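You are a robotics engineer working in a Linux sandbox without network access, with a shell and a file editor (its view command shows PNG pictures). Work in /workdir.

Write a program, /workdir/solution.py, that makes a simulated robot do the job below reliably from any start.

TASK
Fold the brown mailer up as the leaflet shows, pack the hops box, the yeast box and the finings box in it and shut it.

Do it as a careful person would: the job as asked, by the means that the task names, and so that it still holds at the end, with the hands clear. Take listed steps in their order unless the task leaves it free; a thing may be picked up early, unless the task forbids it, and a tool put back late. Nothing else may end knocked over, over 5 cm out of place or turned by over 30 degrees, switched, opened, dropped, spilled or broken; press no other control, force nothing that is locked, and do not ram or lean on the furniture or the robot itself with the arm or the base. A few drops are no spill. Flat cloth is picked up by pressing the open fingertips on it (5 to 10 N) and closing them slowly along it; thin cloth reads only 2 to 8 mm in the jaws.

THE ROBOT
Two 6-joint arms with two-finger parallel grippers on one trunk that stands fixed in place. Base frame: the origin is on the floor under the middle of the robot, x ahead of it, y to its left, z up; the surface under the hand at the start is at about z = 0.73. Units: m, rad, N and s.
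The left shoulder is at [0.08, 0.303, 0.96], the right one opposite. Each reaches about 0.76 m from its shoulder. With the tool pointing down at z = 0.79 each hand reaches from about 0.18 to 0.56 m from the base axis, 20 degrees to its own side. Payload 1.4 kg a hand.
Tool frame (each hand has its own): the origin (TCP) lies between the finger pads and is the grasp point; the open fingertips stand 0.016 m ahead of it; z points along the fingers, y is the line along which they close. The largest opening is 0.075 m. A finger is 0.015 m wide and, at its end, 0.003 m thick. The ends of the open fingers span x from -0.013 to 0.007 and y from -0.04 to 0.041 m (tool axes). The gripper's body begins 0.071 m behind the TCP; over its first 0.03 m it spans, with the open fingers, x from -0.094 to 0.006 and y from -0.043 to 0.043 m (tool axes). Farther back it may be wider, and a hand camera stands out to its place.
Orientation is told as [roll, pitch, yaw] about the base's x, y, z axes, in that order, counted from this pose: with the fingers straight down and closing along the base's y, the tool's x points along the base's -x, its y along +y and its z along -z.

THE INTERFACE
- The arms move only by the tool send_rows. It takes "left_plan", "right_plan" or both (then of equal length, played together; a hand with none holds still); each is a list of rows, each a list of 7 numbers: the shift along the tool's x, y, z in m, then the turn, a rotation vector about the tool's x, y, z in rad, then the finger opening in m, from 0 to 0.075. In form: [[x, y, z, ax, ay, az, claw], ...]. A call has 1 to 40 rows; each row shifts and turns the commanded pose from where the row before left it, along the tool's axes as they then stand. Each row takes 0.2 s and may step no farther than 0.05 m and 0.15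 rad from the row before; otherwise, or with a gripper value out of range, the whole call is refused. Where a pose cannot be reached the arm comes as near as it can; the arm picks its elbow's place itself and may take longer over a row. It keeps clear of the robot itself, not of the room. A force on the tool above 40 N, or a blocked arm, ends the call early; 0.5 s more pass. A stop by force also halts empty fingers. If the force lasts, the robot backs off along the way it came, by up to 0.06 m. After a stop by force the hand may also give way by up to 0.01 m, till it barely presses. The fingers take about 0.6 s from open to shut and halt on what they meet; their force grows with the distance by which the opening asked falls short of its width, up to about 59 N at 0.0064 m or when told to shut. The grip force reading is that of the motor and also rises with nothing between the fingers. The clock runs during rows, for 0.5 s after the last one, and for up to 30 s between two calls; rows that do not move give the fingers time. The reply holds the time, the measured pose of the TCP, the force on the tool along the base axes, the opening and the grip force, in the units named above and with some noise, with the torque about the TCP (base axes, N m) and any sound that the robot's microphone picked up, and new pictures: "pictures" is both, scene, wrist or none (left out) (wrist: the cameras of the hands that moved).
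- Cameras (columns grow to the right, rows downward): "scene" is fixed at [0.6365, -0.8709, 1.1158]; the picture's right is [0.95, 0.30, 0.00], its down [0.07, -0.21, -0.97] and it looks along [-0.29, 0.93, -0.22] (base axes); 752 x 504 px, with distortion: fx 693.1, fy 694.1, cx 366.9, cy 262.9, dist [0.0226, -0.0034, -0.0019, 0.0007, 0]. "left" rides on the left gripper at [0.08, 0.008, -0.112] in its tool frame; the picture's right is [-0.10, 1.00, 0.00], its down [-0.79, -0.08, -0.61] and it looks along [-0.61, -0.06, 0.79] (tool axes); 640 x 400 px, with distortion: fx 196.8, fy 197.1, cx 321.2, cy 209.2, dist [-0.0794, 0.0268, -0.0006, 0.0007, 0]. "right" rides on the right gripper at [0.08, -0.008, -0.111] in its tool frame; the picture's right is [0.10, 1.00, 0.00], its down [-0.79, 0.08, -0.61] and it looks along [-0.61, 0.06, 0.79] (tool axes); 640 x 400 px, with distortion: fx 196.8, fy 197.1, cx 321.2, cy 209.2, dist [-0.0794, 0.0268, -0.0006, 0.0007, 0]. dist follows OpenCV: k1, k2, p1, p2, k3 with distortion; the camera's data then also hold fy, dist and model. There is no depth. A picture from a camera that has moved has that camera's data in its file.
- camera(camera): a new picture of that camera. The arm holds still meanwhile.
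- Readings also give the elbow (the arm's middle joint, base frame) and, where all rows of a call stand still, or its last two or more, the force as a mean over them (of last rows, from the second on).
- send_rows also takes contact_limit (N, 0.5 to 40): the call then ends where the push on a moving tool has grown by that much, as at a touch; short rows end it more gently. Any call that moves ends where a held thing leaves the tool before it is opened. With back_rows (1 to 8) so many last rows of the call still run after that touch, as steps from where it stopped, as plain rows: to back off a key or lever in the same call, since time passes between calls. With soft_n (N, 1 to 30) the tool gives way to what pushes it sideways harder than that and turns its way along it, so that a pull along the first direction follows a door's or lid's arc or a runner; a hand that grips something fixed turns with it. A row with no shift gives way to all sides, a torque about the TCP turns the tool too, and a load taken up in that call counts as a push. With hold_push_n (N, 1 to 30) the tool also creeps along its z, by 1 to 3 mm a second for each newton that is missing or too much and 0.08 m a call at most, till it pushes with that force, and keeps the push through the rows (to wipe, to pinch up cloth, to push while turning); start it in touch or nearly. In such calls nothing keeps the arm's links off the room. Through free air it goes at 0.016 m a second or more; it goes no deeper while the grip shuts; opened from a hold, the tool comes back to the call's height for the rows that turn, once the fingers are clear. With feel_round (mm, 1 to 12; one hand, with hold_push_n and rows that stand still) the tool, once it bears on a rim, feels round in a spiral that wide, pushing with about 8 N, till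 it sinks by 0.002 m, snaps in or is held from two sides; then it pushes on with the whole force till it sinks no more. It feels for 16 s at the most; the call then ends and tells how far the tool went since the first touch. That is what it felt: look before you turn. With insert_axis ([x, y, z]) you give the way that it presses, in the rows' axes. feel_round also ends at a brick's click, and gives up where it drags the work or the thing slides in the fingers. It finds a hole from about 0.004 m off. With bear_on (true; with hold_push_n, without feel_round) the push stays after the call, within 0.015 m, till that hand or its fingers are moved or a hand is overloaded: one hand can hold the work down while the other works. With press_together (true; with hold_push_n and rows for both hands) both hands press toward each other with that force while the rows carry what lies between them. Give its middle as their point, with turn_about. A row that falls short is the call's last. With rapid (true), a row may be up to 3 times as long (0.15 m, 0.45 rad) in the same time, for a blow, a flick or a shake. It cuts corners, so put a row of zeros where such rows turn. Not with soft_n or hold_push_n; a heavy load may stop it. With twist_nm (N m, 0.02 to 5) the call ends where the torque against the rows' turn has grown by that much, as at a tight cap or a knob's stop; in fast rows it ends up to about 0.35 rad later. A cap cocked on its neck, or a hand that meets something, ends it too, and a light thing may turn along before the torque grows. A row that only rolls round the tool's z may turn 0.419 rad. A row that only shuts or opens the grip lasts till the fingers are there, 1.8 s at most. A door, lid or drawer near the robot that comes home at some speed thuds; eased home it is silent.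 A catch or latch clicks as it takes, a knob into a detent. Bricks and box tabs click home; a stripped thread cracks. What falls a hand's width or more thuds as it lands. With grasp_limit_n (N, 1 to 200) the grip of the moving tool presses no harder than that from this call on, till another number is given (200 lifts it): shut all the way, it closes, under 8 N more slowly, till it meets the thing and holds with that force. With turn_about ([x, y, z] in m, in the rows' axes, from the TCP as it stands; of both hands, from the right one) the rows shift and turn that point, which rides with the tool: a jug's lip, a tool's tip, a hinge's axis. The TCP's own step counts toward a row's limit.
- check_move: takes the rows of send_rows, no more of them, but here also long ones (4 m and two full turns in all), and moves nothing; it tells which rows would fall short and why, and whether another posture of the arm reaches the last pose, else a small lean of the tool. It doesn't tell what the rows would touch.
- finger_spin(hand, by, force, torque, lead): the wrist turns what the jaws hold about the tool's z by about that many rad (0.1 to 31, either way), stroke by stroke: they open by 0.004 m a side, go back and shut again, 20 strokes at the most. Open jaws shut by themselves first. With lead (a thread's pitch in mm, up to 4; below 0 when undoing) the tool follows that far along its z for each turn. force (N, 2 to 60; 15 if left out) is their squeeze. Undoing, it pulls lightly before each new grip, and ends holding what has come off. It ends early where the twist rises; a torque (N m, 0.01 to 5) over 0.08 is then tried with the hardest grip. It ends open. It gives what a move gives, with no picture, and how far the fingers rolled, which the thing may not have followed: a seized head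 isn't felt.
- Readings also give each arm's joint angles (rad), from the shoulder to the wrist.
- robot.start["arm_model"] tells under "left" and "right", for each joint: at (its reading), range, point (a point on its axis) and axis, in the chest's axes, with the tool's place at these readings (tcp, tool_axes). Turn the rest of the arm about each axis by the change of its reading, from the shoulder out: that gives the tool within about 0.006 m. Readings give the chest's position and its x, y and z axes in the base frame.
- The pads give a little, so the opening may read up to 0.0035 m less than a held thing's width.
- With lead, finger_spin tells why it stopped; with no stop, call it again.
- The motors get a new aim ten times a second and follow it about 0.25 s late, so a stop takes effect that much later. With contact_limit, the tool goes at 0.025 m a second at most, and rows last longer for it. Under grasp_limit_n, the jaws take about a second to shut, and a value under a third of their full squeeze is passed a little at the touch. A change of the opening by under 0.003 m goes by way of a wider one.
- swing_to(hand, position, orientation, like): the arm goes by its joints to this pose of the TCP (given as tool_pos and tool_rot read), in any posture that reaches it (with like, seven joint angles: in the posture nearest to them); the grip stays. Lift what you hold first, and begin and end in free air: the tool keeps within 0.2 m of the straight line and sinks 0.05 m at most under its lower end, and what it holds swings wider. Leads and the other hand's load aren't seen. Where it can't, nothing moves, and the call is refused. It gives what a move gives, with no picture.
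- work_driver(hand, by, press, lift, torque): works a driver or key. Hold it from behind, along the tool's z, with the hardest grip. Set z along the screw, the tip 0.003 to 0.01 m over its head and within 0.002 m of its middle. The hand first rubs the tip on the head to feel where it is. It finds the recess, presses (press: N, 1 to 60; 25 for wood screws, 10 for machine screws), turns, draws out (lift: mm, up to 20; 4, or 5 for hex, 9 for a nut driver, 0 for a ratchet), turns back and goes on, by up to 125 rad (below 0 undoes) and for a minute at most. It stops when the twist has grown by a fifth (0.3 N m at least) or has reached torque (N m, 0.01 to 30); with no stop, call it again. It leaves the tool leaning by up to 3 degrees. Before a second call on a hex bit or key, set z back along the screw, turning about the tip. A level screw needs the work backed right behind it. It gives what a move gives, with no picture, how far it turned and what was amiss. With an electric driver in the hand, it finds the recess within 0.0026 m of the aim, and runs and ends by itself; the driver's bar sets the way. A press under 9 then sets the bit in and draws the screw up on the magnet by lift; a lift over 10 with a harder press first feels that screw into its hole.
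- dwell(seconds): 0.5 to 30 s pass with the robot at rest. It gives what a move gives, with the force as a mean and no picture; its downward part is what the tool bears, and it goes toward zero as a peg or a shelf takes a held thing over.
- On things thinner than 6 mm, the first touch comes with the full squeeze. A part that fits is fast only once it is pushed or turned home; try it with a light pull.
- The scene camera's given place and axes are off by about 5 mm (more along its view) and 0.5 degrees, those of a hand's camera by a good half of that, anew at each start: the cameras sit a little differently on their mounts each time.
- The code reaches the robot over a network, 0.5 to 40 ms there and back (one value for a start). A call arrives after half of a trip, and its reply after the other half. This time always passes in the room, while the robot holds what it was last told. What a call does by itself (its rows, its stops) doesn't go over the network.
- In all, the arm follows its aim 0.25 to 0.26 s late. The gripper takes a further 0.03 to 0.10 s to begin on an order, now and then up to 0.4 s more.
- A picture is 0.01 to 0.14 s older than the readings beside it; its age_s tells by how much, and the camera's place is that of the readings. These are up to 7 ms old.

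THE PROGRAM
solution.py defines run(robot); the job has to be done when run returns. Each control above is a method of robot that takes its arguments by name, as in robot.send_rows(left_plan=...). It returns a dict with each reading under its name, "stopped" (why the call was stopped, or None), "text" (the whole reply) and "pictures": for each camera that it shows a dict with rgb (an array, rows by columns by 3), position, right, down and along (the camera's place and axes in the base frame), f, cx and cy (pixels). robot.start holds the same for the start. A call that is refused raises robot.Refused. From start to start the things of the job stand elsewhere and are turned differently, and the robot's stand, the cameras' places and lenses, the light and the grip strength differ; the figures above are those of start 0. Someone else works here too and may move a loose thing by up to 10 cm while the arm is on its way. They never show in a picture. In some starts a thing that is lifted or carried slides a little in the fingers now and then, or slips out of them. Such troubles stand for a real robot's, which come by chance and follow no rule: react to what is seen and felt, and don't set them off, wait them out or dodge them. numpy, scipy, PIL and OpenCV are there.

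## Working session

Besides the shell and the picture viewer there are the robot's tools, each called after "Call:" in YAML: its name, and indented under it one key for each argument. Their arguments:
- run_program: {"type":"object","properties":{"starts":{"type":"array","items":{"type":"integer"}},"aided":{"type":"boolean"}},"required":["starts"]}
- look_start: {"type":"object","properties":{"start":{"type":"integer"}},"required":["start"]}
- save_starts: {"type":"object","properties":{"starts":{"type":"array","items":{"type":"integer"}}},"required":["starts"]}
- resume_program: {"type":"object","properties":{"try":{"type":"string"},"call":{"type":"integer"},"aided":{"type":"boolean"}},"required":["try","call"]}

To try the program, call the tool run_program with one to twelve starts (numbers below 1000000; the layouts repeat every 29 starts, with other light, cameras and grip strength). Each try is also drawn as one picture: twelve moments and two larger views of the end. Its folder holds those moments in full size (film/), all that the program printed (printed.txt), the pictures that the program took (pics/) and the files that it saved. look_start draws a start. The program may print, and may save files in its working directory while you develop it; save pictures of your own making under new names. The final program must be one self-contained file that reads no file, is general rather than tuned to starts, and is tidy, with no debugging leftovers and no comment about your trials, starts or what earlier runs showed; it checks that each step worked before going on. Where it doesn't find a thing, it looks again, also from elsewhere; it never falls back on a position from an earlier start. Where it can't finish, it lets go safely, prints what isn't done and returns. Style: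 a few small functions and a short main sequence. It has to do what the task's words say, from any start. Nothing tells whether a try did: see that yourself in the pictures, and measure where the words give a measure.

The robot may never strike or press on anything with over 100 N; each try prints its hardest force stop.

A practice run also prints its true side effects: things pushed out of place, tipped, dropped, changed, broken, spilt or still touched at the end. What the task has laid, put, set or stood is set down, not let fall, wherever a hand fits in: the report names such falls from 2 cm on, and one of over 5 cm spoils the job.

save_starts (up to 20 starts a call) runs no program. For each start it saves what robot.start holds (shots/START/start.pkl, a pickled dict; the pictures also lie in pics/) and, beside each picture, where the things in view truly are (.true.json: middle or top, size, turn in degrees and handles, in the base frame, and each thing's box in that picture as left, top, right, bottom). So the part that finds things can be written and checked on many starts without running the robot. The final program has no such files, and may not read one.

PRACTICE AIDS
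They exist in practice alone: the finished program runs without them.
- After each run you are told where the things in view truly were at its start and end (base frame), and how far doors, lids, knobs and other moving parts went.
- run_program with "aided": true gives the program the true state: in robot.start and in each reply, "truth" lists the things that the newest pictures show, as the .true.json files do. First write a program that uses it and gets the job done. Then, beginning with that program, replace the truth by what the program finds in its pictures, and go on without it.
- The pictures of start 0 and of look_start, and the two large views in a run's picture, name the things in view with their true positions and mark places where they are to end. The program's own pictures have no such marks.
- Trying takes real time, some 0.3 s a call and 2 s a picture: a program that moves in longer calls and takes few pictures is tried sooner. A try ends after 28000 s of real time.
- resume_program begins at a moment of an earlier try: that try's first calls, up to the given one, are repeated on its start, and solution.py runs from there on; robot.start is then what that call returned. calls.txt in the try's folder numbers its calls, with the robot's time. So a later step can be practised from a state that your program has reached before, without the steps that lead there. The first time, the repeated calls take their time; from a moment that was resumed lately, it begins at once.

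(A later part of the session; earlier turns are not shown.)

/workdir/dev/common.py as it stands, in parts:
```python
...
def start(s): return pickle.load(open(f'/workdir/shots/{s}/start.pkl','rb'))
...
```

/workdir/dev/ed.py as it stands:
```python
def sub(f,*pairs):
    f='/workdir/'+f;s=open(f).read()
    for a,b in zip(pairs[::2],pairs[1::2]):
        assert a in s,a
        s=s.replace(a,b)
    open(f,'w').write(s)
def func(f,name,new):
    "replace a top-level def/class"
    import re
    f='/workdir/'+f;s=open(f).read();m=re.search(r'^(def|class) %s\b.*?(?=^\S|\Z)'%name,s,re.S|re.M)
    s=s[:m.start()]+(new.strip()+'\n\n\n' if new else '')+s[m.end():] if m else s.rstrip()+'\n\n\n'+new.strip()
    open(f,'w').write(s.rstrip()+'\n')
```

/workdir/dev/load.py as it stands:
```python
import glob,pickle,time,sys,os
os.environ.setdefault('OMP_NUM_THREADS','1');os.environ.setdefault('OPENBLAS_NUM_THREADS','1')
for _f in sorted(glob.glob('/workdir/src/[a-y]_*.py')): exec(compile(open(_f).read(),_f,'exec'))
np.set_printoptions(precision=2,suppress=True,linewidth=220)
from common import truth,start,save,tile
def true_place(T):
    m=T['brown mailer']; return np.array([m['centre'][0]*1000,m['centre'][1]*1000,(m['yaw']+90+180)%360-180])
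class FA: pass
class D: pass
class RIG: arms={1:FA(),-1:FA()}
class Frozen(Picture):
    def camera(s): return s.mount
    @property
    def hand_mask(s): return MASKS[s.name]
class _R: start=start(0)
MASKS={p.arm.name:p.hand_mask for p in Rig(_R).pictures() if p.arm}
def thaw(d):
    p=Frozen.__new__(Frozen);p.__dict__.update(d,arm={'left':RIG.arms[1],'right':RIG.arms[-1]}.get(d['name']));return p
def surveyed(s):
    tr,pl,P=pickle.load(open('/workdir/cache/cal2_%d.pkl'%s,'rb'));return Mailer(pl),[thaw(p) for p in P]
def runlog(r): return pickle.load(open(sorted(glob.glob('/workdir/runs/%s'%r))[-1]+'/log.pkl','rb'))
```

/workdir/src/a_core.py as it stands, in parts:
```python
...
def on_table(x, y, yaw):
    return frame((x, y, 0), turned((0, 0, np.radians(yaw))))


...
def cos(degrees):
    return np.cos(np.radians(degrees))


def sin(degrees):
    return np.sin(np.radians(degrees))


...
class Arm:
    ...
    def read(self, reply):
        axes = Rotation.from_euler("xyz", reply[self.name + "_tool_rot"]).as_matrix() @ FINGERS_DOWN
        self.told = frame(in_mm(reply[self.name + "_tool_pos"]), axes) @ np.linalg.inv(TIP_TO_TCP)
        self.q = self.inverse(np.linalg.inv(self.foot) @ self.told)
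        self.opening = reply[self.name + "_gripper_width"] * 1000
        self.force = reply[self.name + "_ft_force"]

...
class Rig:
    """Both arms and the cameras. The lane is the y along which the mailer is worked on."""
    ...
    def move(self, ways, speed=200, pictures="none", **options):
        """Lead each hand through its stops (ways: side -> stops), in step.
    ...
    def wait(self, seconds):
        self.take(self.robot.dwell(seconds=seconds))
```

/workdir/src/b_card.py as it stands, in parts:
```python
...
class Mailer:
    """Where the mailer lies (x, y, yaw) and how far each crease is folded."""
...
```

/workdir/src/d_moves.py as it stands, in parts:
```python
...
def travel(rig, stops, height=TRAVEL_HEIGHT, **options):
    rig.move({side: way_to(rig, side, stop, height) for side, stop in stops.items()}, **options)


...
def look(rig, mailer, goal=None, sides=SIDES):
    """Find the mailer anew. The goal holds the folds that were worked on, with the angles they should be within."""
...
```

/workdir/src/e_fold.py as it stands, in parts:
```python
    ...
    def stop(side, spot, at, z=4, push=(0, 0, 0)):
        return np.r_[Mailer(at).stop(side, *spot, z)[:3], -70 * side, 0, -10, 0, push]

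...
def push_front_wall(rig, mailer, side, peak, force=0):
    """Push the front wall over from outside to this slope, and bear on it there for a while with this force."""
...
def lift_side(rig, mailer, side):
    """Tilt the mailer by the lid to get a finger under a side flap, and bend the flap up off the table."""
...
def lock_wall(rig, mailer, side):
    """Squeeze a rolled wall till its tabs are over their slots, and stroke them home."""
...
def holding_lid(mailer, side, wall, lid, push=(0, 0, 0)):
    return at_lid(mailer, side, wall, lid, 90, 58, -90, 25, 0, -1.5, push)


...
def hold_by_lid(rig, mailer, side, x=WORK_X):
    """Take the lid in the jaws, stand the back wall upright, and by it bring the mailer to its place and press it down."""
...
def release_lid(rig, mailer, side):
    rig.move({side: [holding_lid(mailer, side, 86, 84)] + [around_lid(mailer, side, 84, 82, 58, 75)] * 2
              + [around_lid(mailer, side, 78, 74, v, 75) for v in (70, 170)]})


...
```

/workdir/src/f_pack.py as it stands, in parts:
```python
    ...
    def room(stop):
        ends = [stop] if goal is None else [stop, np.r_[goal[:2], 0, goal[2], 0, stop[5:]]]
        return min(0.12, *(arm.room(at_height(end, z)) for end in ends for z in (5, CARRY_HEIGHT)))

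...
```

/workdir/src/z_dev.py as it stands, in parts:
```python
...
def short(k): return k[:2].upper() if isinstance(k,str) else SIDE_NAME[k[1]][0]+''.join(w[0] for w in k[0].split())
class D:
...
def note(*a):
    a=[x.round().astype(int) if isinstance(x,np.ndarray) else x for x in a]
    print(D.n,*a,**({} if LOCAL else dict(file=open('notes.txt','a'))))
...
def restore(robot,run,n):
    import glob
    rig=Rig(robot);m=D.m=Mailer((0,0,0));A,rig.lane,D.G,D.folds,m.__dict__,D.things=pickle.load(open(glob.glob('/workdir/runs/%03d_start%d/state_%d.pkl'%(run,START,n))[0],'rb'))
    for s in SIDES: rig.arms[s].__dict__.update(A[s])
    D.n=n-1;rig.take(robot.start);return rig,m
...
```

Call:
resume_program:
  try: "076_start51"
  call: 136
  aided: true

```text
start 51: the program ran to its end; ended at 691 s after 61 calls; force stops 0; side effects: none; picture: runs/081_start51/film.png
truly, at the start (base frame, m): brown mailer middle [0.355, -0.037, 0.731], turned -65.0 degrees; hops box middle [0.389, 0.232, 0.738], turned -90.0 degrees; brown mailer inside top [0.358, -0.035, 0.733], turned -65.0 degrees; yeast box middle [0.677, -0.275, 0.738], turned 59.0 degrees; finings box middle [0.557, -0.277, 0.738], turned 79.0 degrees; brown mailer left outer wall middle [0.298, 0.084, 0.731], turned to 0.0 degrees (shut 90.0, open 0.0); brown mailer right front ear middle [0.321, -0.188, 0.731], turned to -0.0 degrees (shut 90.0, open 0.0); brown mailer left wall top middle [0.282, 0.118, 0.731], turned to 0.0 degrees (shut 90.0, open 0.0); brown mailer left inner wall middle [0.266, 0.152, 0.731], turned to 0.0 degrees (shut 90.0, open 0.0); brown mailer left back ear middle [0.388, 0.114, 0.731], turned to 0.0 degrees (shut 90.0, open 0.0); brown mailer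 right wall top middle [0.427, -0.191, 0.731], turned to 0.0 degrees (shut 90.0, open 0.0); brown mailer right outer wall middle [0.411, -0.157, 0.731], turned to 0.0 degrees (shut 90.0, open 0.0); brown mailer right inner wall middle [0.443, -0.225, 0.731], turned to 0.0 degrees (shut 90.0, open 0.0); brown mailer left front ear middle [0.217, 0.034, 0.731], turned to -0.0 degrees (shut 90.0, open 0.0); brown mailer front wall middle [0.268, -0.078, 0.731], turned to 0.0 degrees (shut 90.0, open 0.0); brown mailer back wall middle [0.442, 0.004, 0.731], turned to -0.0 degrees (shut 90.0, open 0.0)
truly, at the end (base frame, m): brown mailer middle [0.35, 0.006, 0.731], turned -91.0 degrees; hops box middle [0.633, 0.241, 0.738], turned -7.0 degrees; brown mailer inside top [0.354, 0.006, 0.733], turned -91.0 degrees; yeast box middle [0.654, -0.257, 0.738], turned 8.0 degrees; finings box middle [0.557, -0.277, 0.738], turned 79.0 degrees; brown mailer left inner wall middle [0.351, 0.12, 0.81], turned to 70.0 degrees (shut 90.0, open 0.0); brown mailer left wall top middle [0.351, 0.148, 0.789], turned to 27.0 degrees (shut 90.0, open 0.0); brown mailer left front ear middle [0.316, 0.101, 0.766], turned to 89.6 degrees (shut 90.0, open 0.0); brown mailer right front ear middle [0.314, -0.088, 0.766], turned to 92.3 degrees (shut 90.0, open 0.0); brown mailer left outer wall middle [0.351, 0.126, 0.758], turned to 50.9 degrees (shut 90.0, open 0.0); brown mailer right lid wing middle [0.449, -0.108, 0.855], turned to 0.0 degrees (shut 90.0, open 0.0); brown mailer left lid wing middle [0.452, 0.118, 0.854], turned to -1.8 degrees (shut 90.0, open 0.0); brown mailer right inner wall middle [0.348, -0.202, 0.732], turned to 0.2 degrees (shut 90.0, open 0.0); brown mailer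 right wall top middle [0.348, -0.165, 0.732], turned to 0.1 degrees (shut 90.0, open 0.0); brown mailer right outer wall middle [0.348, -0.127, 0.732], turned to 0.3 degrees (shut 90.0, open 0.0); brown mailer right back ear middle [0.391, -0.09, 0.77], turned to 88.9 degrees (shut 90.0, open 0.0)
truly, parts that move: brown mailer left outer wall turns from 90 (shut) to 0 (open) degrees: 0 at the start, -2.8 to 90.4 on the way, 50.9 at the end; brown mailer right front ear turns from 90 (shut) to 0 (open) degrees: -0 at the start, -0 to 92.6 on the way, 92.3 at the end; brown mailer left wall top turns from 90 (shut) to 0 (open) degrees: 0 at the start, 0 to 61.6 on the way, 27 at the end; brown mailer left inner wall turns from 90 (shut) to 0 (open) degrees: 0 at the start, -0.7 to 122.7 on the way, 70 at the end; brown mailer left back ear turns from 90 (shut) to 0 (open) degrees: 0 at the start, 0 to 90.1 on the way, 89.5 at the end; brown mailer right wall top turns from 90 (shut) to 0 (open) degrees: 0 at the start, 0 to 0.1 on the way, 0.1 at the end; brown mailer right outer wall turns from 90 (shut) to 0 (open) degrees: 0 at the start, 0 to 0.8 on the way, 0.3 at the end; brown mailer right inner wall turns from 90 (shut) to 0 (open) degrees: 0 at the start, 0 to 0.3 on the way, 0.2 at the end
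Traceback (most recent call last):
  File "solution.py", line 1677, in trial
    for side in SIDES: build_side(rig,m,side)
                       ~~~~~~~~~~^^^^^^^^^^^^
  File "solution.py", line 1187, in build_side
    raise Trouble("a side wall does not lock")
<run_path>.Trouble: a side wall does not lock
```

```bash
cd /workdir && W=170 ./nt 081_start51; cat runs/081_start51/printed.txt
```

```text
137 look t472 0.73 [362 1 -1] err [-1 -2 -1] BA 86(-3) LI -0(+5) FR 89
138 upright m [1 2 1] tilt 1 FR=89 BA=92 LI=-8 lo=50 lt=39 li=64
140 unrolled l e[-1 -2 0] w0 F5 g41 m [0 1 1] tilt 1 BA=92 LI=-8 lo=-3
142 raised l e[ 0 0 -2] w50 F5 g0 m [ 2 -3 1] FR=89 BA=91 LI=-7 lt=26 li=34
143 rolled l e[ 4 -2 1] w33 F3 g1 m [ 2 -4 1] FR=88 BA=91 LI=-7 lt=62 li=98
144 squeezed l e[-2 0 -3] w8 F7 g37 m [-2 -1 1] tilt 1 FR=88 BA=91 LI=-7 lt=61 li=118
146 stroked l e[1 1 4] w9 F24 g18 m [-1 -1 1] FR=88 BA=91 LI=-7 lt=61 li=119
147 released l e[ 4 -6 0] w30 F1 g0 m [-3 0 1] FR=88 BA=90 LI=-6 lo=61 lt=31 li=73
149 look t517 0.77 [358 0 -1] err [ 0 -1 -1] BA 75 LI -5 FR 87 lo 51 lt -16(-45) li 116(+47)
152 lid held m [-3 1 0] FR=88 BA=89 LI=-6 lt=29 li=69
153 look t531 0.71 [362 0 -1] err [ 0 -1 -1] BA 86(-3) LI -1(+5) FR 88
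154 upright m [-1 1 1] FR=88 BA=91 LI=-7 lt=29 li=69
156 unrolled l e[-1 -1 -1] w0 F3 g38 m [0 0 1] BA=91 LI=-8
158 raised l e[ 1 1 -1] w50 F5 g1 m [ 2 -2 1] FR=88 BA=92 LI=-8 lt=25 li=36
159 rolled l e[ 5 -2 2] w30 F5 g1 m [ 2 -3 1] FR=88 BA=91 LI=-7 lt=60 li=100
160 squeezed l e[-3 0 -3] w8 F8 g39 m [-5 0 1] tilt 1 FR=88 BA=91 LI=-8 lt=60 li=120
162 stroked l e[-4 3 6] w8 F37 g29 m [-3 0 1] FR=88 BA=91 LI=-8 lt=60 li=119
163 released l e[ 6 -5 0] w29 F2 g0 m [-7 0 1] FR=88 BA=88 LI=-6 lo=62 lt=29 li=74
165 look t575 0.78 [356 0 -1] err [ 1 -1 0] BA 75 LI -4 FR 87 lo 51 lt -18(-46) li 117(+47)
168 lid held m [-4 2 0] FR=88 BA=89 LI=-5 lt=28 li=70
169 look t588 0.71 [362 1 -1] err [ 1 -1 -1] BA 86(-3) LI 0(+5) FR 87
170 upright m [-1 1 1] tilt 1 FR=88 BA=91 LI=-7 lt=28 li=70
172 unrolled l e[-1 -1 0] w0 F5 g41 m [-2 1 1] BA=91 LI=-7
174 raised l e[ 0 1 -1] w50 F3 g0 m [ 0 -2 1] FR=88 BA=92 LI=-7 lt=24 li=35 lw=-3
175 rolled l e[ 4 -2 2] w30 F4 g1 m [ 0 -3 1] FR=88 BA=91 LI=-6 lt=56 li=104
176 squeezed l e[-4 1 -3] w8 F10 g38 m [-7 1 1] tilt 2 FR=88 BA=91 LI=-6 lt=58 li=121
178 stroked l e[-1 2 4] w9 F21 g14 m [-6 1 1] FR=88 BA=91 LI=-7 lt=61 li=119
179 released l e[ 4 -5 1] w30 F2 g0 m [-9 1 1] FR=88 BA=89 LI=-6 lo=62 lt=28 li=74
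181 look t632 0.77 [355 2 0] err [1 0 0] BA 75 LI -5 FR 86 lo 51 lt -20(-48) li 119(+50)
184 lid held m [-7 3 0] tilt 1 BA=88 LI=-5 lt=27 li=69
185 look t646 0.69 [358 0 -1] err [ 0 -3 -1] BA 85 LI -1(+4) FR 88
186 upright m [0 3 1] tilt 1 FR=88 BA=91 LI=-7 lt=27 li=69
188 unrolled l e[ 0 -2 0] w0 F4 g41 m [0 2 1] BA=91 LI=-8
190 raised l e[-2 1 -2] w50 F4 g0 m [ 1 -3 1] FR=88 BA=90 LI=-6 lt=25 li=35
191 rolled l e[ 3 -1 1] w30 F6 g0 m [ 1 -2 1] FR=88 BA=90 LI=-6 lt=52 li=107
192 squeezed l e[-4 1 -3] w8 F8 g40 m [-7 0 1] tilt 2 FR=88 BA=90 LI=-6 lt=58 li=122
194 stroked l e[-3 3 3] w9 F22 g16 m [-6 1 0] FR=88 BA=90 LI=-8 lt=60 li=119
195 released l e[ 4 -5 1] w30 F2 g0 m [-7 1 0] FR=88 BA=89 LI=-7 lo=63 lt=28 li=74
197 look t690 0.78 [352 1 -1] err [1 0 0] BA 75 LI -4 FR 86 lo 52 lt -18(-45) li 113(+43)
Traceback (most recent call last):
  File "solution.py", line 1677, in trial
    for side in SIDES: build_side(rig,m,side)
                       ~~~~~~~~~~^^^^^^^^^^^^
  File "solution.py", line 1187, in build_side
    raise Trouble("a side wall does not lock")
<run_path>.Trouble: a side wall does not lock
```

```bash
cd /workdir/dev && cat > x31.py <<'E'
def allf(tag,side=1):
    a=D.rig.arms[side];M=np.linalg.inv(on_table(*D.place))
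    note('   ',tag,(M@a.tip)[:3,3],'w%.0f'%a.opening,np.array(a.force),' '.join('%s=%.1f%s'%(short(k),D.folds[k],'' if k in D.seen else '?') for k in ('front','back',('outer',side),('top',side),('inner',side))))
def trial(robot):
    rig,mailer=restore(robot,76,136);side=1
    def stops(*steps):
        return [mailer.stop(side, -3, v, z, 0, lean, -28, opening, 1) for v, z, lean, opening in steps]
    travel(rig, {side: stops((50, 75, 20, 0))[0]}, 150)
    rig.move({side: stops((110, 78, 15, 0), (165, 45, 0, 0), (195, 35, 0, 0), (215, 20, 0, 0), (222, 5, 0, 0))}, speed=60)
    rig.wait(10)
    rig.move({side: stops((245, 55, -15, 0), (262, 20, -52, 0), (200, 15, -53, 0), (158, 16, -53, 0), (140, 36, -55, 10),
                          (118, 50, -55, 40), (100, 54, -55, 50))}, speed=70,pictures='scene');allf('raised')
    for s in ((99,57,-50,30),(99,57,-35,23),(99,54,-26,21),(99,50,-18,20),(99,45,-13,22),(99,40,-8,25),(100,20,0,30)):
        rig.move({side: stops(s)}, speed=30,pictures='scene');allf(str(s))
    lock_wall(rig,mailer,side)
E
cd .. && ./mk x31
```

```text
(no output)
```

Call:
resume_program:
  try: "076_start51"
  call: 136
  aided: true

```text
start 51: the program ran to its end; ended at 514 s after 15 calls; force stops 0; side effects: refill box lid is still touched; refill box left inner is still touched; picture: runs/082_start51/film.png
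truly, at the start (base frame, m): brown mailer middle [0.355, -0.037, 0.731], turned -65.0 degrees; hops box middle [0.389, 0.232, 0.738], turned -90.0 degrees; brown mailer inside top [0.358, -0.035, 0.733], turned -65.0 degrees; yeast box middle [0.677, -0.275, 0.738], turned 59.0 degrees; finings box middle [0.557, -0.277, 0.738], turned 79.0 degrees; brown mailer left outer wall middle [0.298, 0.084, 0.731], turned to 0.0 degrees (shut 90.0, open 0.0); brown mailer right front ear middle [0.321, -0.188, 0.731], turned to -0.0 degrees (shut 90.0, open 0.0); brown mailer left wall top middle [0.282, 0.118, 0.731], turned to 0.0 degrees (shut 90.0, open 0.0); brown mailer left inner wall middle [0.266, 0.152, 0.731], turned to 0.0 degrees (shut 90.0, open 0.0); brown mailer left back ear middle [0.388, 0.114, 0.731], turned to 0.0 degrees (shut 90.0, open 0.0); brown mailer right wall top middle [0.427, -0.191, 0.731], turned to 0.0 degrees (shut 90.0, open 0.0); brown mailer right outer wall middle [0.411, -0.157, 0.731], turned to 0.0 degrees (shut 90.0, open 0.0); brown mailer right inner wall middle [0.443, -0.225, 0.731], turned to 0.0 degrees (shut 90.0, open 0.0); brown mailer left front ear middle [0.217, 0.034, 0.731], turned to -0.0 degrees (shut 90.0, open 0.0); brown mailer front wall middle [0.268, -0.078, 0.731], turned to 0.0 degrees (shut 90.0, open 0.0); brown mailer back wall middle [0.442, 0.004, 0.731], turned to -0.0 degrees (shut 90.0, open 0.0)
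truly, at the end (base frame, m): brown mailer middle [0.357, 0.005, 0.732], turned -89.0 degrees; hops box middle [0.633, 0.241, 0.738], turned -7.0 degrees; yeast box middle [0.654, -0.257, 0.738], turned 8.0 degrees; brown mailer left inner wall middle [0.356, 0.106, 0.808], turned to 71.6 degrees (shut 90.0, open 0.0); brown mailer right lid wing middle [0.429, -0.107, 0.86], turned to 0.0 degrees (shut 90.0, open 0.0); brown mailer left wall top middle [0.355, 0.139, 0.795], turned to 32.7 degrees (shut 90.0, open 0.0); brown mailer left front ear middle [0.321, 0.1, 0.766], turned to 89.6 degrees (shut 90.0, open 0.0); brown mailer left outer wall middle [0.356, 0.121, 0.762], turned to 59.1 degrees (shut 90.0, open 0.0); brown mailer left back ear middle [0.391, 0.101, 0.766], turned to 89.5 degrees (shut 90.0, open 0.0); brown mailer lid middle [0.427, 0.006, 0.86], turned to -5.1 degrees (shut 90.0, open 0.0); brown mailer left lid wing middle [0.427, 0.119, 0.861], turned to -1.7 degrees (shut 90.0, open 0.0); brown mailer tuck flap middle [0.437, 0.006, 0.95], turned to 1.2 degrees (shut 90.0, open 0.0); brown mailer front wall middle [0.295, 0.004, 0.766], turned to 88.4 degrees (shut 90.0, open 0.0); brown mailer back wall middle [0.42, 0.006, 0.766], turned to 88.5 degrees (shut 90.0, open 0.0); brown mailer right back ear middle [0.393, -0.09, 0.765], turned to 89.1 degrees (shut 90.0, open 0.0); brown mailer right front ear middle [0.323, -0.089, 0.765], turned to 92.6 degrees (shut 90.0, open 0.0)
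truly, parts that move: brown mailer left outer wall turns from 90 (shut) to 0 (open) degrees: 0 at the start, -2.1 to 90.4 on the way, 59.1 at the end; brown mailer right front ear turns from 90 (shut) to 0 (open) degrees: -0 at the start, -0 to 92.6 on the way, 92.6 at the end; brown mailer left wall top turns from 90 (shut) to 0 (open) degrees: 0 at the start, 0 to 64.3 on the way, 32.7 at the end; brown mailer left inner wall turns from 90 (shut) to 0 (open) degrees: 0 at the start, -0.1 to 118.5 on the way, 71.6 at the end; brown mailer left back ear turns from 90 (shut) to 0 (open) degrees: 0 at the start, 0 to 90.4 on the way, 89.5 at the end; brown mailer right wall top turns from 90 (shut) to 0 (open) degrees: 0 at the start, 0 to 0 on the way, 0 at the end; brown mailer right outer wall turns from 90 (shut) to 0 (open) degrees: 0 at the start, 0 to 0.6 on the way, 0.6 at the end; brown mailer right inner wall turns from 90 (shut) to 0 (open) degrees: 0 at the start, 0 to 0 on the way, 0 at the end
```

```bash
cd /workdir && W=170 ./nt 082_start51; cat runs/082_start51/printed.txt
```

```text
140 raised [-4 90 73] w50 [ 2 2 -2] FR=88.6 BA=90.4 lo=88.8 lt=26.1 li=34.8
141 (99, 57, -50, 30) [ 0 92 70] w30 [-1 2 -2] FR=88.5 BA=90.3 lo=90.3 lt=33.6 li=42.9
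142 (99, 57, -35, 23) [ 2 92 65] w21 [-1 2 -1] FR=88.5 BA=90.3 lo=90.4 lt=51.7 li=69.7
143 (99, 54, -26, 21) [ 3 91 62] w21 [-2 4 3] FR=88.5 BA=90.4 lo=90.4 lt=59.7 li=72.1
144 (99, 50, -18, 20) [ 4 92 56] w18 [-4 3 4] FR=88.5 BA=90.4 lo=88.4 lt=64.3 li=88.4
145 (99, 45, -13, 22) [ 3 91 50] w22 [ 2 -1 4] FR=88.5 BA=90.4 lo=88.0 lt=61.4 li=91.2
146 (99, 40, -8, 25) [ 3 88 44] w25 [-2 2 4] FR=88.5 BA=90.4 lo=88.9 lt=60.8 li=91.7
147 (100, 20, 0, 30) [ 1 85 21] w30 [-2 3 3] FR=88.5 BA=90.4 lo=88.6 lt=61.6 li=97.8
148 squeezed l e[-2 0 -3] w8 F8 g38 m [-2 -1 1] tilt 1 FR=88 BA=91 LI=-7 lt=64 li=116
150 stroked l e[-3 3 6] w8 F35 g33 m [-1 -1 0] FR=88 BA=90 LI=-7 lt=62 li=118
151 released l e[ 4 -4 1] w29 F3 g0 m [-4 -1 1] FR=88 BA=88 LI=-5 lo=59 lt=33 li=72
```

```bash
cd /workdir/dev && python - <<'E'
s=open('x31.py').read().split('    travel(rig')[0]
s=s.replace('''    def stops(*steps):
        return [mailer.stop(side, -3, v, z, 0, lean, -28, opening, 1) for v, z, lean, opening in steps]
''','''    def on(turn, radius=56, lean=-55, opening=75, force=0):
        return mailer.stop(side, -3, 97 + radius * cos(turn) + 1.5 * sin(turn), 1.5 + radius * sin(turn) - 1.5 * cos(turn),
                           0, lean, -28, opening, 1, (0, -1.5, -force))
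    slope=34
    travel(rig, {side: on(0.8 * slope, 100)}, 150)
    rig.move({side: [on(turn) for turn in np.linspace(slope, 90, 6)]}, speed=90,pictures='scene');allf('raised')
    for s in ((45,-70,50),(29,-72,42,3),(28,-72,42,9),(27,-72,42,14),(26,-72,42,19),(45,-65,38),(52,-50,30),(49,-33,28),(39,-12,28),(20,0,30)):
        rig.move({side: [on(90,*s)]}, speed=30,pictures='scene');allf(str(s))
        if s[-1]==19: rig.wait(6)
    lock_wall(rig,mailer,side)
''')
open('x31.py','w').write(s)
E
cd .. && ./mk x31
```

```text
(no output)
```

Call:
resume_program:
  try: "076_start51"
  call: 136
  aided: true

```text
start 51: the program ran to its end; ended at 506 s after 17 calls; force stops 0; side effects: refill box lid is still touched; picture: runs/083_start51/film.png
truly, at the start (base frame, m): brown mailer middle [0.355, -0.037, 0.731], turned -65.0 degrees; hops box middle [0.389, 0.232, 0.738], turned -90.0 degrees; brown mailer inside top [0.358, -0.035, 0.733], turned -65.0 degrees; yeast box middle [0.677, -0.275, 0.738], turned 59.0 degrees; finings box middle [0.557, -0.277, 0.738], turned 79.0 degrees; brown mailer left outer wall middle [0.298, 0.084, 0.731], turned to 0.0 degrees (shut 90.0, open 0.0); brown mailer right front ear middle [0.321, -0.188, 0.731], turned to -0.0 degrees (shut 90.0, open 0.0); brown mailer left wall top middle [0.282, 0.118, 0.731], turned to 0.0 degrees (shut 90.0, open 0.0); brown mailer left inner wall middle [0.266, 0.152, 0.731], turned to 0.0 degrees (shut 90.0, open 0.0); brown mailer left back ear middle [0.388, 0.114, 0.731], turned to 0.0 degrees (shut 90.0, open 0.0); brown mailer right wall top middle [0.427, -0.191, 0.731], turned to 0.0 degrees (shut 90.0, open 0.0); brown mailer right outer wall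 middle [0.411, -0.157, 0.731], turned to 0.0 degrees (shut 90.0, open 0.0); brown mailer right inner wall middle [0.443, -0.225, 0.731], turned to 0.0 degrees (shut 90.0, open 0.0); brown mailer left front ear middle [0.217, 0.034, 0.731], turned to -0.0 degrees (shut 90.0, open 0.0); brown mailer front wall middle [0.268, -0.078, 0.731], turned to 0.0 degrees (shut 90.0, open 0.0); brown mailer back wall middle [0.442, 0.004, 0.731], turned to -0.0 degrees (shut 90.0, open 0.0)
truly, at the end (base frame, m): brown mailer middle [0.358, 0.005, 0.732], turned -90.0 degrees; hops box middle [0.633, 0.241, 0.738], turned -7.0 degrees; yeast box middle [0.654, -0.257, 0.738], turned 8.0 degrees; brown mailer left wall top middle [0.357, 0.1, 0.802], turned to 73.0 degrees (shut 90.0, open 0.0); brown mailer right lid wing middle [0.428, -0.108, 0.86], turned to 0.0 degrees (shut 90.0, open 0.0); brown mailer left inner wall middle [0.357, 0.096, 0.769], turned to 106.2 degrees (shut 90.0, open 0.0); brown mailer left outer wall middle [0.357, 0.103, 0.766], turned to 89.8 degrees (shut 90.0, open 0.0); brown mailer left front ear middle [0.322, 0.1, 0.766], turned to 89.6 degrees (shut 90.0, open 0.0); brown mailer lid middle [0.428, 0.005, 0.86], turned to -5.9 degrees (shut 90.0, open 0.0); brown mailer left lid wing middle [0.429, 0.118, 0.86], turned to -2.1 degrees (shut 90.0, open 0.0); brown mailer tuck flap middle [0.438, 0.005, 0.95], turned to 1.2 degrees (shut 90.0, open 0.0); brown mailer front wall middle [0.294, 0.004, 0.766], turned to 87.0 degrees (shut 90.0, open 0.0); brown mailer back wall middle [0.42, 0.005, 0.766], turned to 88.9 degrees (shut 90.0, open 0.0); brown mailer right back ear middle [0.393, -0.091, 0.765], turned to 89.1 degrees (shut 90.0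, open 0.0); brown mailer right front ear middle [0.322, -0.089, 0.766], turned to 92.6 degrees (shut 90.0, open 0.0); brown mailer right outer wall middle [0.358, -0.128, 0.732], turned to 0.5 degrees (shut 90.0, open 0.0)
truly, parts that move: brown mailer left outer wall turns from 90 (shut) to 0 (open) degrees: 0 at the start, 0 to 90.4 on the way, 89.8 at the end; brown mailer right front ear turns from 90 (shut) to 0 (open) degrees: -0 at the start, -0 to 92.6 on the way, 92.6 at the end; brown mailer left wall top turns from 90 (shut) to 0 (open) degrees: 0 at the start, 0 to 73.6 on the way, 73 at the end; brown mailer left inner wall turns from 90 (shut) to 0 (open) degrees: 0 at the start, 0 to 112.9 on the way, 106.2 at the end; brown mailer left back ear turns from 90 (shut) to 0 (open) degrees: 0 at the start, 0 to 90.4 on the way, 89.6 at the end; brown mailer right wall top turns from 90 (shut) to 0 (open) degrees: 0 at the start, 0 to 0 on the way, 0 at the end; brown mailer right outer wall turns from 90 (shut) to 0 (open) degrees: 0 at the start, 0 to 0.5 on the way, 0.5 at the end; brown mailer right inner wall turns from 90 (shut) to 0 (open) degrees: 0 at the start, 0 to 0 on the way, 0 at the end
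```

```bash
cd /workdir && W=170 ./nt 083_start51; cat runs/083_start51/printed.txt
```

```text
138 raised [-4 79 83] w75 [-3 6 0] FR=88.6 BA=89.3 lo=90.4 lt=38.9 li=64.4
139 (45, -70, 50) [-2 95 62] w50 [-1 1 3] FR=88.6 BA=89.9 lo=89.6 lt=38.7 li=64.1
140 (29, -72, 42, 3) [-3 95 52] w42 [-4 7 9] FR=88.6 BA=90.1 lo=90.4 lt=38.9 li=64.6
141 (28, -72, 42, 9) [-2 95 50] w42 [-2 5 12] FR=88.6 BA=90.1 lo=90.4 lt=39.6 li=66.6
142 (27, -72, 42, 14) [-2 95 49] w42 [-4 6 12] FR=88.6 BA=90.1 lo=90.4 lt=40.9 li=67.4
143 (26, -72, 42, 19) [-3 96 46] w43 [-1 6 18] FR=88.6 BA=90.1 lo=89.3 lt=51.1 li=67.5
145 (45, -65, 38) [ 0 95 61] w38 [ 1 1 -6] FR=88.6 BA=91.5 lo=89.9 lt=40.4 li=61.3
146 (52, -50, 30) [ 3 92 66] w30 [-1 2 -4] FR=88.5 BA=89.6 lo=90.3 lt=40.5 li=64.9
147 (49, -33, 28) [ 4 89 62] w28 [ 0 2 -1] FR=88.5 BA=88.9 lo=90.3 lt=47.7 li=70.8
148 (39, -12, 28) [ 6 85 47] w28 [-2 4 3] FR=88.5 BA=88.9 lo=90.3 lt=57.9 li=87.7
149 (20, 0, 30) [ 4 85 23] w30 [-3 4 3] FR=88.5 BA=88.9 lo=89.6 lt=61.6 li=97.5
150 squeezed l e[-1 -1 -3] w9 F7 g37 m [-4 -2 1] tilt 1 FR=88 BA=89 LI=-5 lt=67 li=113
152 stroked l e[1 1 5] w9 F26 g21 m [-3 -1 0] FR=87 BA=89 LI=-6 lt=74 li=106
153 released l e[ 5 -4 0] w30 F3 g0 m [-3 -1 0] FR=87 BA=89 LI=-6 lt=73 li=106
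```

```bash
cd /workdir/dev && python - <<'E'
s=open('x31.py').read()
s=s.replace('((45,-70,50),(29,-72,42,3),(28,-72,42,9),(27,-72,42,14),(26,-72,42,19),(45,-65,38),(52,-50,30)','((45,-70,50),(28,-78,42,3),(26,-78,42,16),(27,-72,42,16),(28,-66,42,16),(29,-60,42,16.1),(45,-55,38),(52,-50,30)').replace('==19','==16.1')
open('x31.py','w').write(s)
E
cd .. && ./mk x31
```

```text
(no output)
```

Call:
resume_program:
  try: "076_start51"
  call: 136
  aided: true

```text
start 51: the program ran to its end; ended at 484 s after 8 calls; force stops 1, the hardest at 40 N; side effects: refill box lid is still touched; refill box left side is still touched; refill box left roll is still touched; picture: runs/084_start51/film.png
truly, at the start (base frame, m): brown mailer middle [0.355, -0.037, 0.731], turned -65.0 degrees; hops box middle [0.389, 0.232, 0.738], turned -90.0 degrees; brown mailer inside top [0.358, -0.035, 0.733], turned -65.0 degrees; yeast box middle [0.677, -0.275, 0.738], turned 59.0 degrees; finings box middle [0.557, -0.277, 0.738], turned 79.0 degrees; brown mailer left outer wall middle [0.298, 0.084, 0.731], turned to 0.0 degrees (shut 90.0, open 0.0); brown mailer right front ear middle [0.321, -0.188, 0.731], turned to -0.0 degrees (shut 90.0, open 0.0); brown mailer left wall top middle [0.282, 0.118, 0.731], turned to 0.0 degrees (shut 90.0, open 0.0); brown mailer left inner wall middle [0.266, 0.152, 0.731], turned to 0.0 degrees (shut 90.0, open 0.0); brown mailer left back ear middle [0.388, 0.114, 0.731], turned to 0.0 degrees (shut 90.0, open 0.0); brown mailer right wall top middle [0.427, -0.191, 0.731], turned to 0.0 degrees (shut 90.0, open 0.0); brown mailer right outer wall middle [0.411, -0.157, 0.731], turned to 0.0 degrees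 (shut 90.0, open 0.0); brown mailer right inner wall middle [0.443, -0.225, 0.731], turned to 0.0 degrees (shut 90.0, open 0.0); brown mailer left front ear middle [0.217, 0.034, 0.731], turned to -0.0 degrees (shut 90.0, open 0.0); brown mailer front wall middle [0.268, -0.078, 0.731], turned to 0.0 degrees (shut 90.0, open 0.0); brown mailer back wall middle [0.442, 0.004, 0.731], turned to -0.0 degrees (shut 90.0, open 0.0)
truly, at the end (base frame, m): brown mailer middle [0.36, 0.003, 0.731], turned -90.0 degrees; hops box middle [0.633, 0.241, 0.738], turned -7.0 degrees; yeast box middle [0.654, -0.257, 0.738], turned 8.0 degrees; brown mailer left outer wall middle [0.359, 0.101, 0.766], turned to 89.1 degrees (shut 90.0, open 0.0); brown mailer left wall top middle [0.359, 0.099, 0.801], turned to 79.9 degrees (shut 90.0, open 0.0); brown mailer left front ear middle [0.325, 0.097, 0.765], turned to 89.7 degrees (shut 90.0, open 0.0); brown mailer left inner wall middle [0.36, 0.073, 0.776], turned to 59.8 degrees (shut 90.0, open 0.0); brown mailer right lid wing middle [0.429, -0.11, 0.86], turned to 0.0 degrees (shut 90.0, open 0.0); brown mailer lid middle [0.429, 0.003, 0.86], turned to -7.0 degrees (shut 90.0, open 0.0); brown mailer tuck flap middle [0.439, 0.003, 0.95], turned to 1.2 degrees (shut 90.0, open 0.0); brown mailer left lid wing middle [0.429, 0.116, 0.86], turned to -1.7 degrees (shut 90.0, open 0.0); brown mailer front wall middle [0.298, 0.002, 0.766], turned to 88.6 degrees (shut 90.0, open 0.0); brown mailer back wall middle [0.421, 0.003, 0.766], turned to 90.1 degrees (shut 90.0, open 0.0); brown mailer right back ear middle [0.394, -0.092, 0.765], turned to 89.2 degrees (shut 90.0, open 0.0); brown mailer right front ear middle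 [0.326, -0.091, 0.765], turned to 92.6 degrees (shut 90.0, open 0.0); brown mailer right outer wall middle [0.361, -0.13, 0.732], turned to 0.6 degrees (shut 90.0, open 0.0)
truly, parts that move: brown mailer left outer wall turns from 90 (shut) to 0 (open) degrees: 0 at the start, 0 to 90.4 on the way, 89.1 at the end; brown mailer right front ear turns from 90 (shut) to 0 (open) degrees: -0 at the start, -0 to 92.6 on the way, 92.6 at the end; brown mailer left wall top turns from 90 (shut) to 0 (open) degrees: 0 at the start, 0 to 79.9 on the way, 79.9 at the end; brown mailer left inner wall turns from 90 (shut) to 0 (open) degrees: 0 at the start, 0 to 64.4 on the way, 59.8 at the end; brown mailer left back ear turns from 90 (shut) to 0 (open) degrees: 0 at the start, 0 to 90.3 on the way, 89.5 at the end; brown mailer right wall top turns from 90 (shut) to 0 (open) degrees: 0 at the start, 0 to 0 on the way, 0 at the end; brown mailer right outer wall turns from 90 (shut) to 0 (open) degrees: 0 at the start, 0 to 0.6 on the way, 0.6 at the end; brown mailer right inner wall turns from 90 (shut) to 0 (open) degrees: 0 at the start, 0 to 0 on the way, 0 at the end
Traceback (most recent call last):
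  File "solution.py", line 1626, in move
    _move(self,ways,**kw)
    ~~~~~^^^^^^^^^^^^^^^^
  File "solution.py", line 318, in move
    raise Interrupted("an arm was stopped")
<run_path>.Interrupted: an arm was stopped
```

```bash
cd /workdir && W=170 ./nt 084_start51; cat runs/084_start51/printed.txt
```

```text
138 raised [-5 80 83] w75 [-4 5 -2] FR=88.6 BA=89.4 lo=90.4 lt=38.9 li=64.4
139 (45, -70, 50) [-3 94 62] w50 [-1 2 2] FR=88.6 BA=89.5 lo=90.3 lt=38.7 li=64.2
140 # left hand out of reach, row 3 (row 3: joint 4 at its end (1 is at the shoulder); short by 0.004 m and 0.017 rad)
141 # left hand out of reach, row 1 (row 1: joint 4 at its end (1 is at the shoulder); short by 0.006 m and 0.052 rad)
141 (28, -78, 42, 3) [-2 96 54] w42 [-2 4 5] FR=88.6 BA=90.1 lo=90.4 lt=38.6 li=64.1
142 # left hand out of reach, row 3 (row 3: joint 4 at its end (1 is at the shoulder); short by 0.008 m and 0.017 rad)
143 # left hand out of reach, row 1 (row 1: joint 4 at its end (1 is at the shoulder); short by 0.012 m and 0.035 rad)
144 # left hand out of reach, row 1 (row 1: joint 4 at its end (1 is at the shoulder); short by 0.013 m and 0.035 rad) / stopped in row 2 (left hand): the force on the to
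Traceback (most recent call last):
  File "solution.py", line 1626, in move
    _move(self,ways,**kw)
    ~~~~~^^^^^^^^^^^^^^^^
  File "solution.py", line 318, in move
    raise Interrupted("an arm was stopped")
<run_path>.Interrupted: an arm was stopped
```

```bash
cd /workdir/dev && cat > t37.py <<'E'
from load import *
rig=Rig(type('R',(),{'start':start(0)}))
for lane in (-40,0,80):
    m=Mailer((365,lane,0))
    for pitch in (-40,-28,-15,0):
        print(lane,pitch,np.array([[rig.arms[s].room(m.stop(s,-3,98.5,28,0,lean,pitch,42,1)) for lean in (-78,-72,-66,-60)] for s in SIDES]).ravel())
E
python t37.py
```

```text
-40 -40 [-0.5346 -0.3751 -0.2025 -0.0219 -0.5424 -0.3701 -0.1966 -0.0254]
-40 -28 [-0.2696 -0.0644  0.1389  0.1533 -0.1296  0.1119  0.1533  0.1533]
-40 -15 [0.1078 0.3547 0.3547 0.3547 0.2493 0.3439 0.3547 0.3547]
-40 0 [0.2435 0.3368 0.4373 0.5412 0.1717 0.2738 0.3783 0.4846]
0 -40 [-0.5671 -0.4041 -0.2315 -0.0536 -0.5671 -0.4041 -0.2315 -0.0536]
0 -28 [-0.2394 -0.0185  0.1533  0.1533 -0.2394 -0.0185  0.1533  0.1533]
0 -15 [0.251  0.3547 0.3547 0.3547 0.251  0.3547 0.3547 0.3547]
0 0 [0.1829 0.2883 0.3955 0.5036 0.1829 0.2883 0.3955 0.5036]
80 -40 [-0.4398 -0.2482 -0.0728  0.0362 -0.4626 -0.3045 -0.1329  0.0362]
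80 -28 [ 0.1138  0.1533  0.1533  0.1533 -0.2484 -0.0543  0.1436  0.1533]
80 -15 [0.175  0.2801 0.3547 0.3547 0.0565 0.2966 0.3547 0.3547]
80 0 [0.2174 0.299  0.3907 0.488  0.3256 0.4046 0.4948 0.591 ]
```

```bash
cd /workdir/dev && sed -i 's/0, lean, -28, opening, 1, (0, -1.5/0, lean, np.interp(lean,(-72,-55),(-15,-28)), opening, 1, (0, -1.5/' x31.py && cd .. && ./mk x31
```

```text
(no output)
```

Call:
resume_program:
  try: "076_start51"
  call: 136
  aided: true

```text
start 51: the program ran to its end; ended at 507 s after 18 calls; force stops 0; side effects: refill box lid is still touched; picture: runs/085_start51/film.png
truly, at the start (base frame, m): brown mailer middle [0.355, -0.037, 0.731], turned -65.0 degrees; hops box middle [0.389, 0.232, 0.738], turned -90.0 degrees; brown mailer inside top [0.358, -0.035, 0.733], turned -65.0 degrees; yeast box middle [0.677, -0.275, 0.738], turned 59.0 degrees; finings box middle [0.557, -0.277, 0.738], turned 79.0 degrees; brown mailer left outer wall middle [0.298, 0.084, 0.731], turned to 0.0 degrees (shut 90.0, open 0.0); brown mailer right front ear middle [0.321, -0.188, 0.731], turned to -0.0 degrees (shut 90.0, open 0.0); brown mailer left wall top middle [0.282, 0.118, 0.731], turned to 0.0 degrees (shut 90.0, open 0.0); brown mailer left inner wall middle [0.266, 0.152, 0.731], turned to 0.0 degrees (shut 90.0, open 0.0); brown mailer left back ear middle [0.388, 0.114, 0.731], turned to 0.0 degrees (shut 90.0, open 0.0); brown mailer right wall top middle [0.427, -0.191, 0.731], turned to 0.0 degrees (shut 90.0, open 0.0); brown mailer right outer wall middle [0.411, -0.157, 0.731], turned to 0.0 degrees (shut 90.0, open 0.0); brown mailer right inner wall middle [0.443, -0.225, 0.731], turned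 to 0.0 degrees (shut 90.0, open 0.0); brown mailer left front ear middle [0.217, 0.034, 0.731], turned to -0.0 degrees (shut 90.0, open 0.0); brown mailer front wall middle [0.268, -0.078, 0.731], turned to 0.0 degrees (shut 90.0, open 0.0); brown mailer back wall middle [0.442, 0.004, 0.731], turned to -0.0 degrees (shut 90.0, open 0.0)
truly, at the end (base frame, m): brown mailer middle [0.357, 0.006, 0.732], turned -90.0 degrees; hops box middle [0.633, 0.241, 0.738], turned -7.0 degrees; yeast box middle [0.654, -0.257, 0.738], turned 8.0 degrees; brown mailer left wall top middle [0.356, 0.101, 0.801], turned to 78.8 degrees (shut 90.0, open 0.0); brown mailer right lid wing middle [0.426, -0.107, 0.86], turned to 0.0 degrees (shut 90.0, open 0.0); brown mailer left inner wall middle [0.356, 0.097, 0.768], turned to 100.5 degrees (shut 90.0, open 0.0); brown mailer left outer wall middle [0.356, 0.104, 0.766], turned to 89.7 degrees (shut 90.0, open 0.0); brown mailer left front ear middle [0.321, 0.1, 0.766], turned to 89.7 degrees (shut 90.0, open 0.0); brown mailer left lid wing middle [0.425, 0.119, 0.86], turned to -1.7 degrees (shut 90.0, open 0.0); brown mailer lid middle [0.425, 0.006, 0.86], turned to -7.9 degrees (shut 90.0, open 0.0); brown mailer tuck flap middle [0.436, 0.006, 0.95], turned to 1.2 degrees (shut 90.0, open 0.0); brown mailer back wall middle [0.418, 0.006, 0.766], turned to 90.5 degrees (shut 90.0, open 0.0); brown mailer front wall middle [0.294, 0.005, 0.766], turned to 88.5 degrees (shut 90.0, open 0.0); brown mailer right back ear middle [0.391, -0.089, 0.764], turned to 89.1 degrees (shut 90.0, open 0.0); brown mailer right front ear middle [0.323, -0.088, 0.766], turned to 92.6 degrees (shut 90.0, open 0.0); brown mailer right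 outer wall middle [0.358, -0.127, 0.732], turned to 0.5 degrees (shut 90.0, open 0.0)
truly, parts that move: brown mailer left outer wall turns from 90 (shut) to 0 (open) degrees: 0 at the start, 0 to 90.4 on the way, 89.7 at the end; brown mailer right front ear turns from 90 (shut) to 0 (open) degrees: -0 at the start, -0 to 92.6 on the way, 92.6 at the end; brown mailer left wall top turns from 90 (shut) to 0 (open) degrees: 0 at the start, 0 to 79.6 on the way, 78.8 at the end; brown mailer left inner wall turns from 90 (shut) to 0 (open) degrees: 0 at the start, 0 to 111.9 on the way, 100.5 at the end; brown mailer left back ear turns from 90 (shut) to 0 (open) degrees: 0 at the start, 0 to 90.2 on the way, 89.6 at the end; brown mailer right wall top turns from 90 (shut) to 0 (open) degrees: 0 at the start, 0 to 0 on the way, 0 at the end; brown mailer right outer wall turns from 90 (shut) to 0 (open) degrees: 0 at the start, 0 to 0.7 on the way, 0.5 at the end; brown mailer right inner wall turns from 90 (shut) to 0 (open) degrees: 0 at the start, 0 to 0 on the way, 0 at the end
```

```bash
cd /workdir && W=170 ./nt 085_start51; cat runs/085_start51/printed.txt
```

```text
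138 raised [-5 80 83] w75 [-4 5 -2] FR=88.6 BA=89.4 lo=90.4 lt=38.9 li=64.4
139 (45, -70, 50) [ 1 93 66] w50 [-1 1 3] FR=88.6 BA=89.7 lo=89.4 lt=38.7 li=64.2
140 (28, -78, 42, 3) [-2 98 52] w42 [-1 5 9] FR=88.6 BA=89.1 lo=88.4 lt=39.3 li=64.7
141 (26, -78, 42, 16) [-1 98 49] w43 [-1 4 16] FR=88.6 BA=89.2 lo=87.4 lt=51.6 li=64.7
142 (27, -72, 42, 16) [-2 96 47] w43 [1 3 8] FR=88.6 BA=89.2 lo=90.4 lt=72.0 li=64.7
143 (28, -66, 42, 16) [-3 94 46] w43 [2 2 8] FR=88.6 BA=89.2 lo=90.4 lt=74.1 li=64.5
144 (29, -60, 42, 16.1) [-4 92 44] w43 [2 1 8] FR=88.6 BA=89.2 lo=90.3 lt=73.1 li=65.7
146 (45, -55, 38) [-2 92 57] w38 [ 3 1 -6] FR=88.5 BA=90.7 lo=88.7 lt=46.6 li=65.2
147 (52, -50, 30) [ 4 95 65] w30 [-1 0 -1] FR=88.5 BA=90.8 lo=87.5 lt=45.0 li=64.9
148 (49, -33, 28) [ 4 90 60] w28 [-2 0 0] FR=88.5 BA=90.8 lo=89.3 lt=50.6 li=71.9
149 (39, -12, 28) [ 6 85 46] w28 [-2 4 3] FR=88.5 BA=90.8 lo=90.2 lt=63.1 li=83.2
150 (20, 0, 30) [ 5 85 22] w33 [-2 2 2] FR=88.5 BA=90.8 lo=88.5 lt=66.7 li=91.5
151 squeezed l e[-2 0 -3] w9 F8 g39 m [-5 -1 1] tilt 1 FR=88 BA=91 LI=-7 lt=68 li=112
153 # heard: click, click
153 stroked l e[0 2 4] w9 F23 g16 m [-4 0 0] FR=88 BA=90 LI=-8 lt=80 li=101
154 released l e[ 6 -4 0] w30 F2 g0 m [-4 0 0] FR=88 BA=90 LI=-8 lt=79 li=100
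```

```bash
cd /workdir/dev && python - <<'E'
from ed import *
func('src/e_fold.py','roll_side_again','''
def roll_side_again(rig, mailer, side):
    """Raise a side wall that has not locked with one finger; flatten its top and roll it with the other."""
    def on_outer_wall(turn, radius=56, lean=-55, opening=75, force=0):
        v, z = 97 + radius * cos(turn) + 1.5 * sin(turn), 1.5 + radius * sin(turn) - 1.5 * cos(turn)
        pitch = np.interp(lean, (-72, -55), (-15, -28))
        return mailer.stop(side, -3, v, z, 0, lean, pitch, opening, 1, (0, -1.5, -force))

    slope = max(mailer.folds["outer", side] - 17, 7)
    flattening = ((45, -70, 50), (28, -78, 42, 3), (26, -78, 42, 20), (27, -66, 42, 20))
    rolling = ((45, -55, 38), (52, -50, 30), (49, -33, 28), (39, -12, 28), (20, 0, 30))
    travel(rig, {side: on_outer_wall(0.8 * slope, 100)}, 150)
    rig.move({side: [on_outer_wall(turn) for turn in np.linspace(slope, 90, 6)]}, speed=90)  #D raised
    rig.move({side: [on_outer_wall(90, *step) for step in flattening]}, speed=30)  #D flattened
    rig.wait(8)
    rig.move({side: [on_outer_wall(90, *step) for step in rolling]}, speed=30)  #D rolled
''')
func('src/e_fold.py','fold_side','''
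def fold_side(rig, mailer, side):
    """Fold a side wall while the other hand holds the lid and keeps the back wall upright."""
    hold_by_lid(rig, mailer, -side)
    look(rig, mailer, sides=[side])
    straight = mailer.folds["top", side] + mailer.folds["inner", side] < 30
    if straight and mailer.folds["outer", side] < 14:
        lift_side(rig, mailer, side)
        look(rig, mailer, {("outer", side): (14, 40)}, [side])
    if mailer.folds["front"] < 85 and mailer.folds["outer", side] < 80:
        push_front_wall(rig, mailer, side, 93)
    wanting = np.clip(1.8 * (87.5 - mailer.folds["back"]), -3, 15)
    shift = holding_lid(mailer, -side, 88 + wanting, 90) - holding_lid(mailer, -side, 88, 90)
    rig.move({-side: [rig.arms[-side].stop + shift]}, speed=30)  #D upright
    (roll_side if straight else roll_side_again)(rig, mailer, side)
    lock_wall(rig, mailer, side)
    release_lid(rig, mailer, -side)
''')
E
cd .. && ./mk x30
```

```text
(no output)
```

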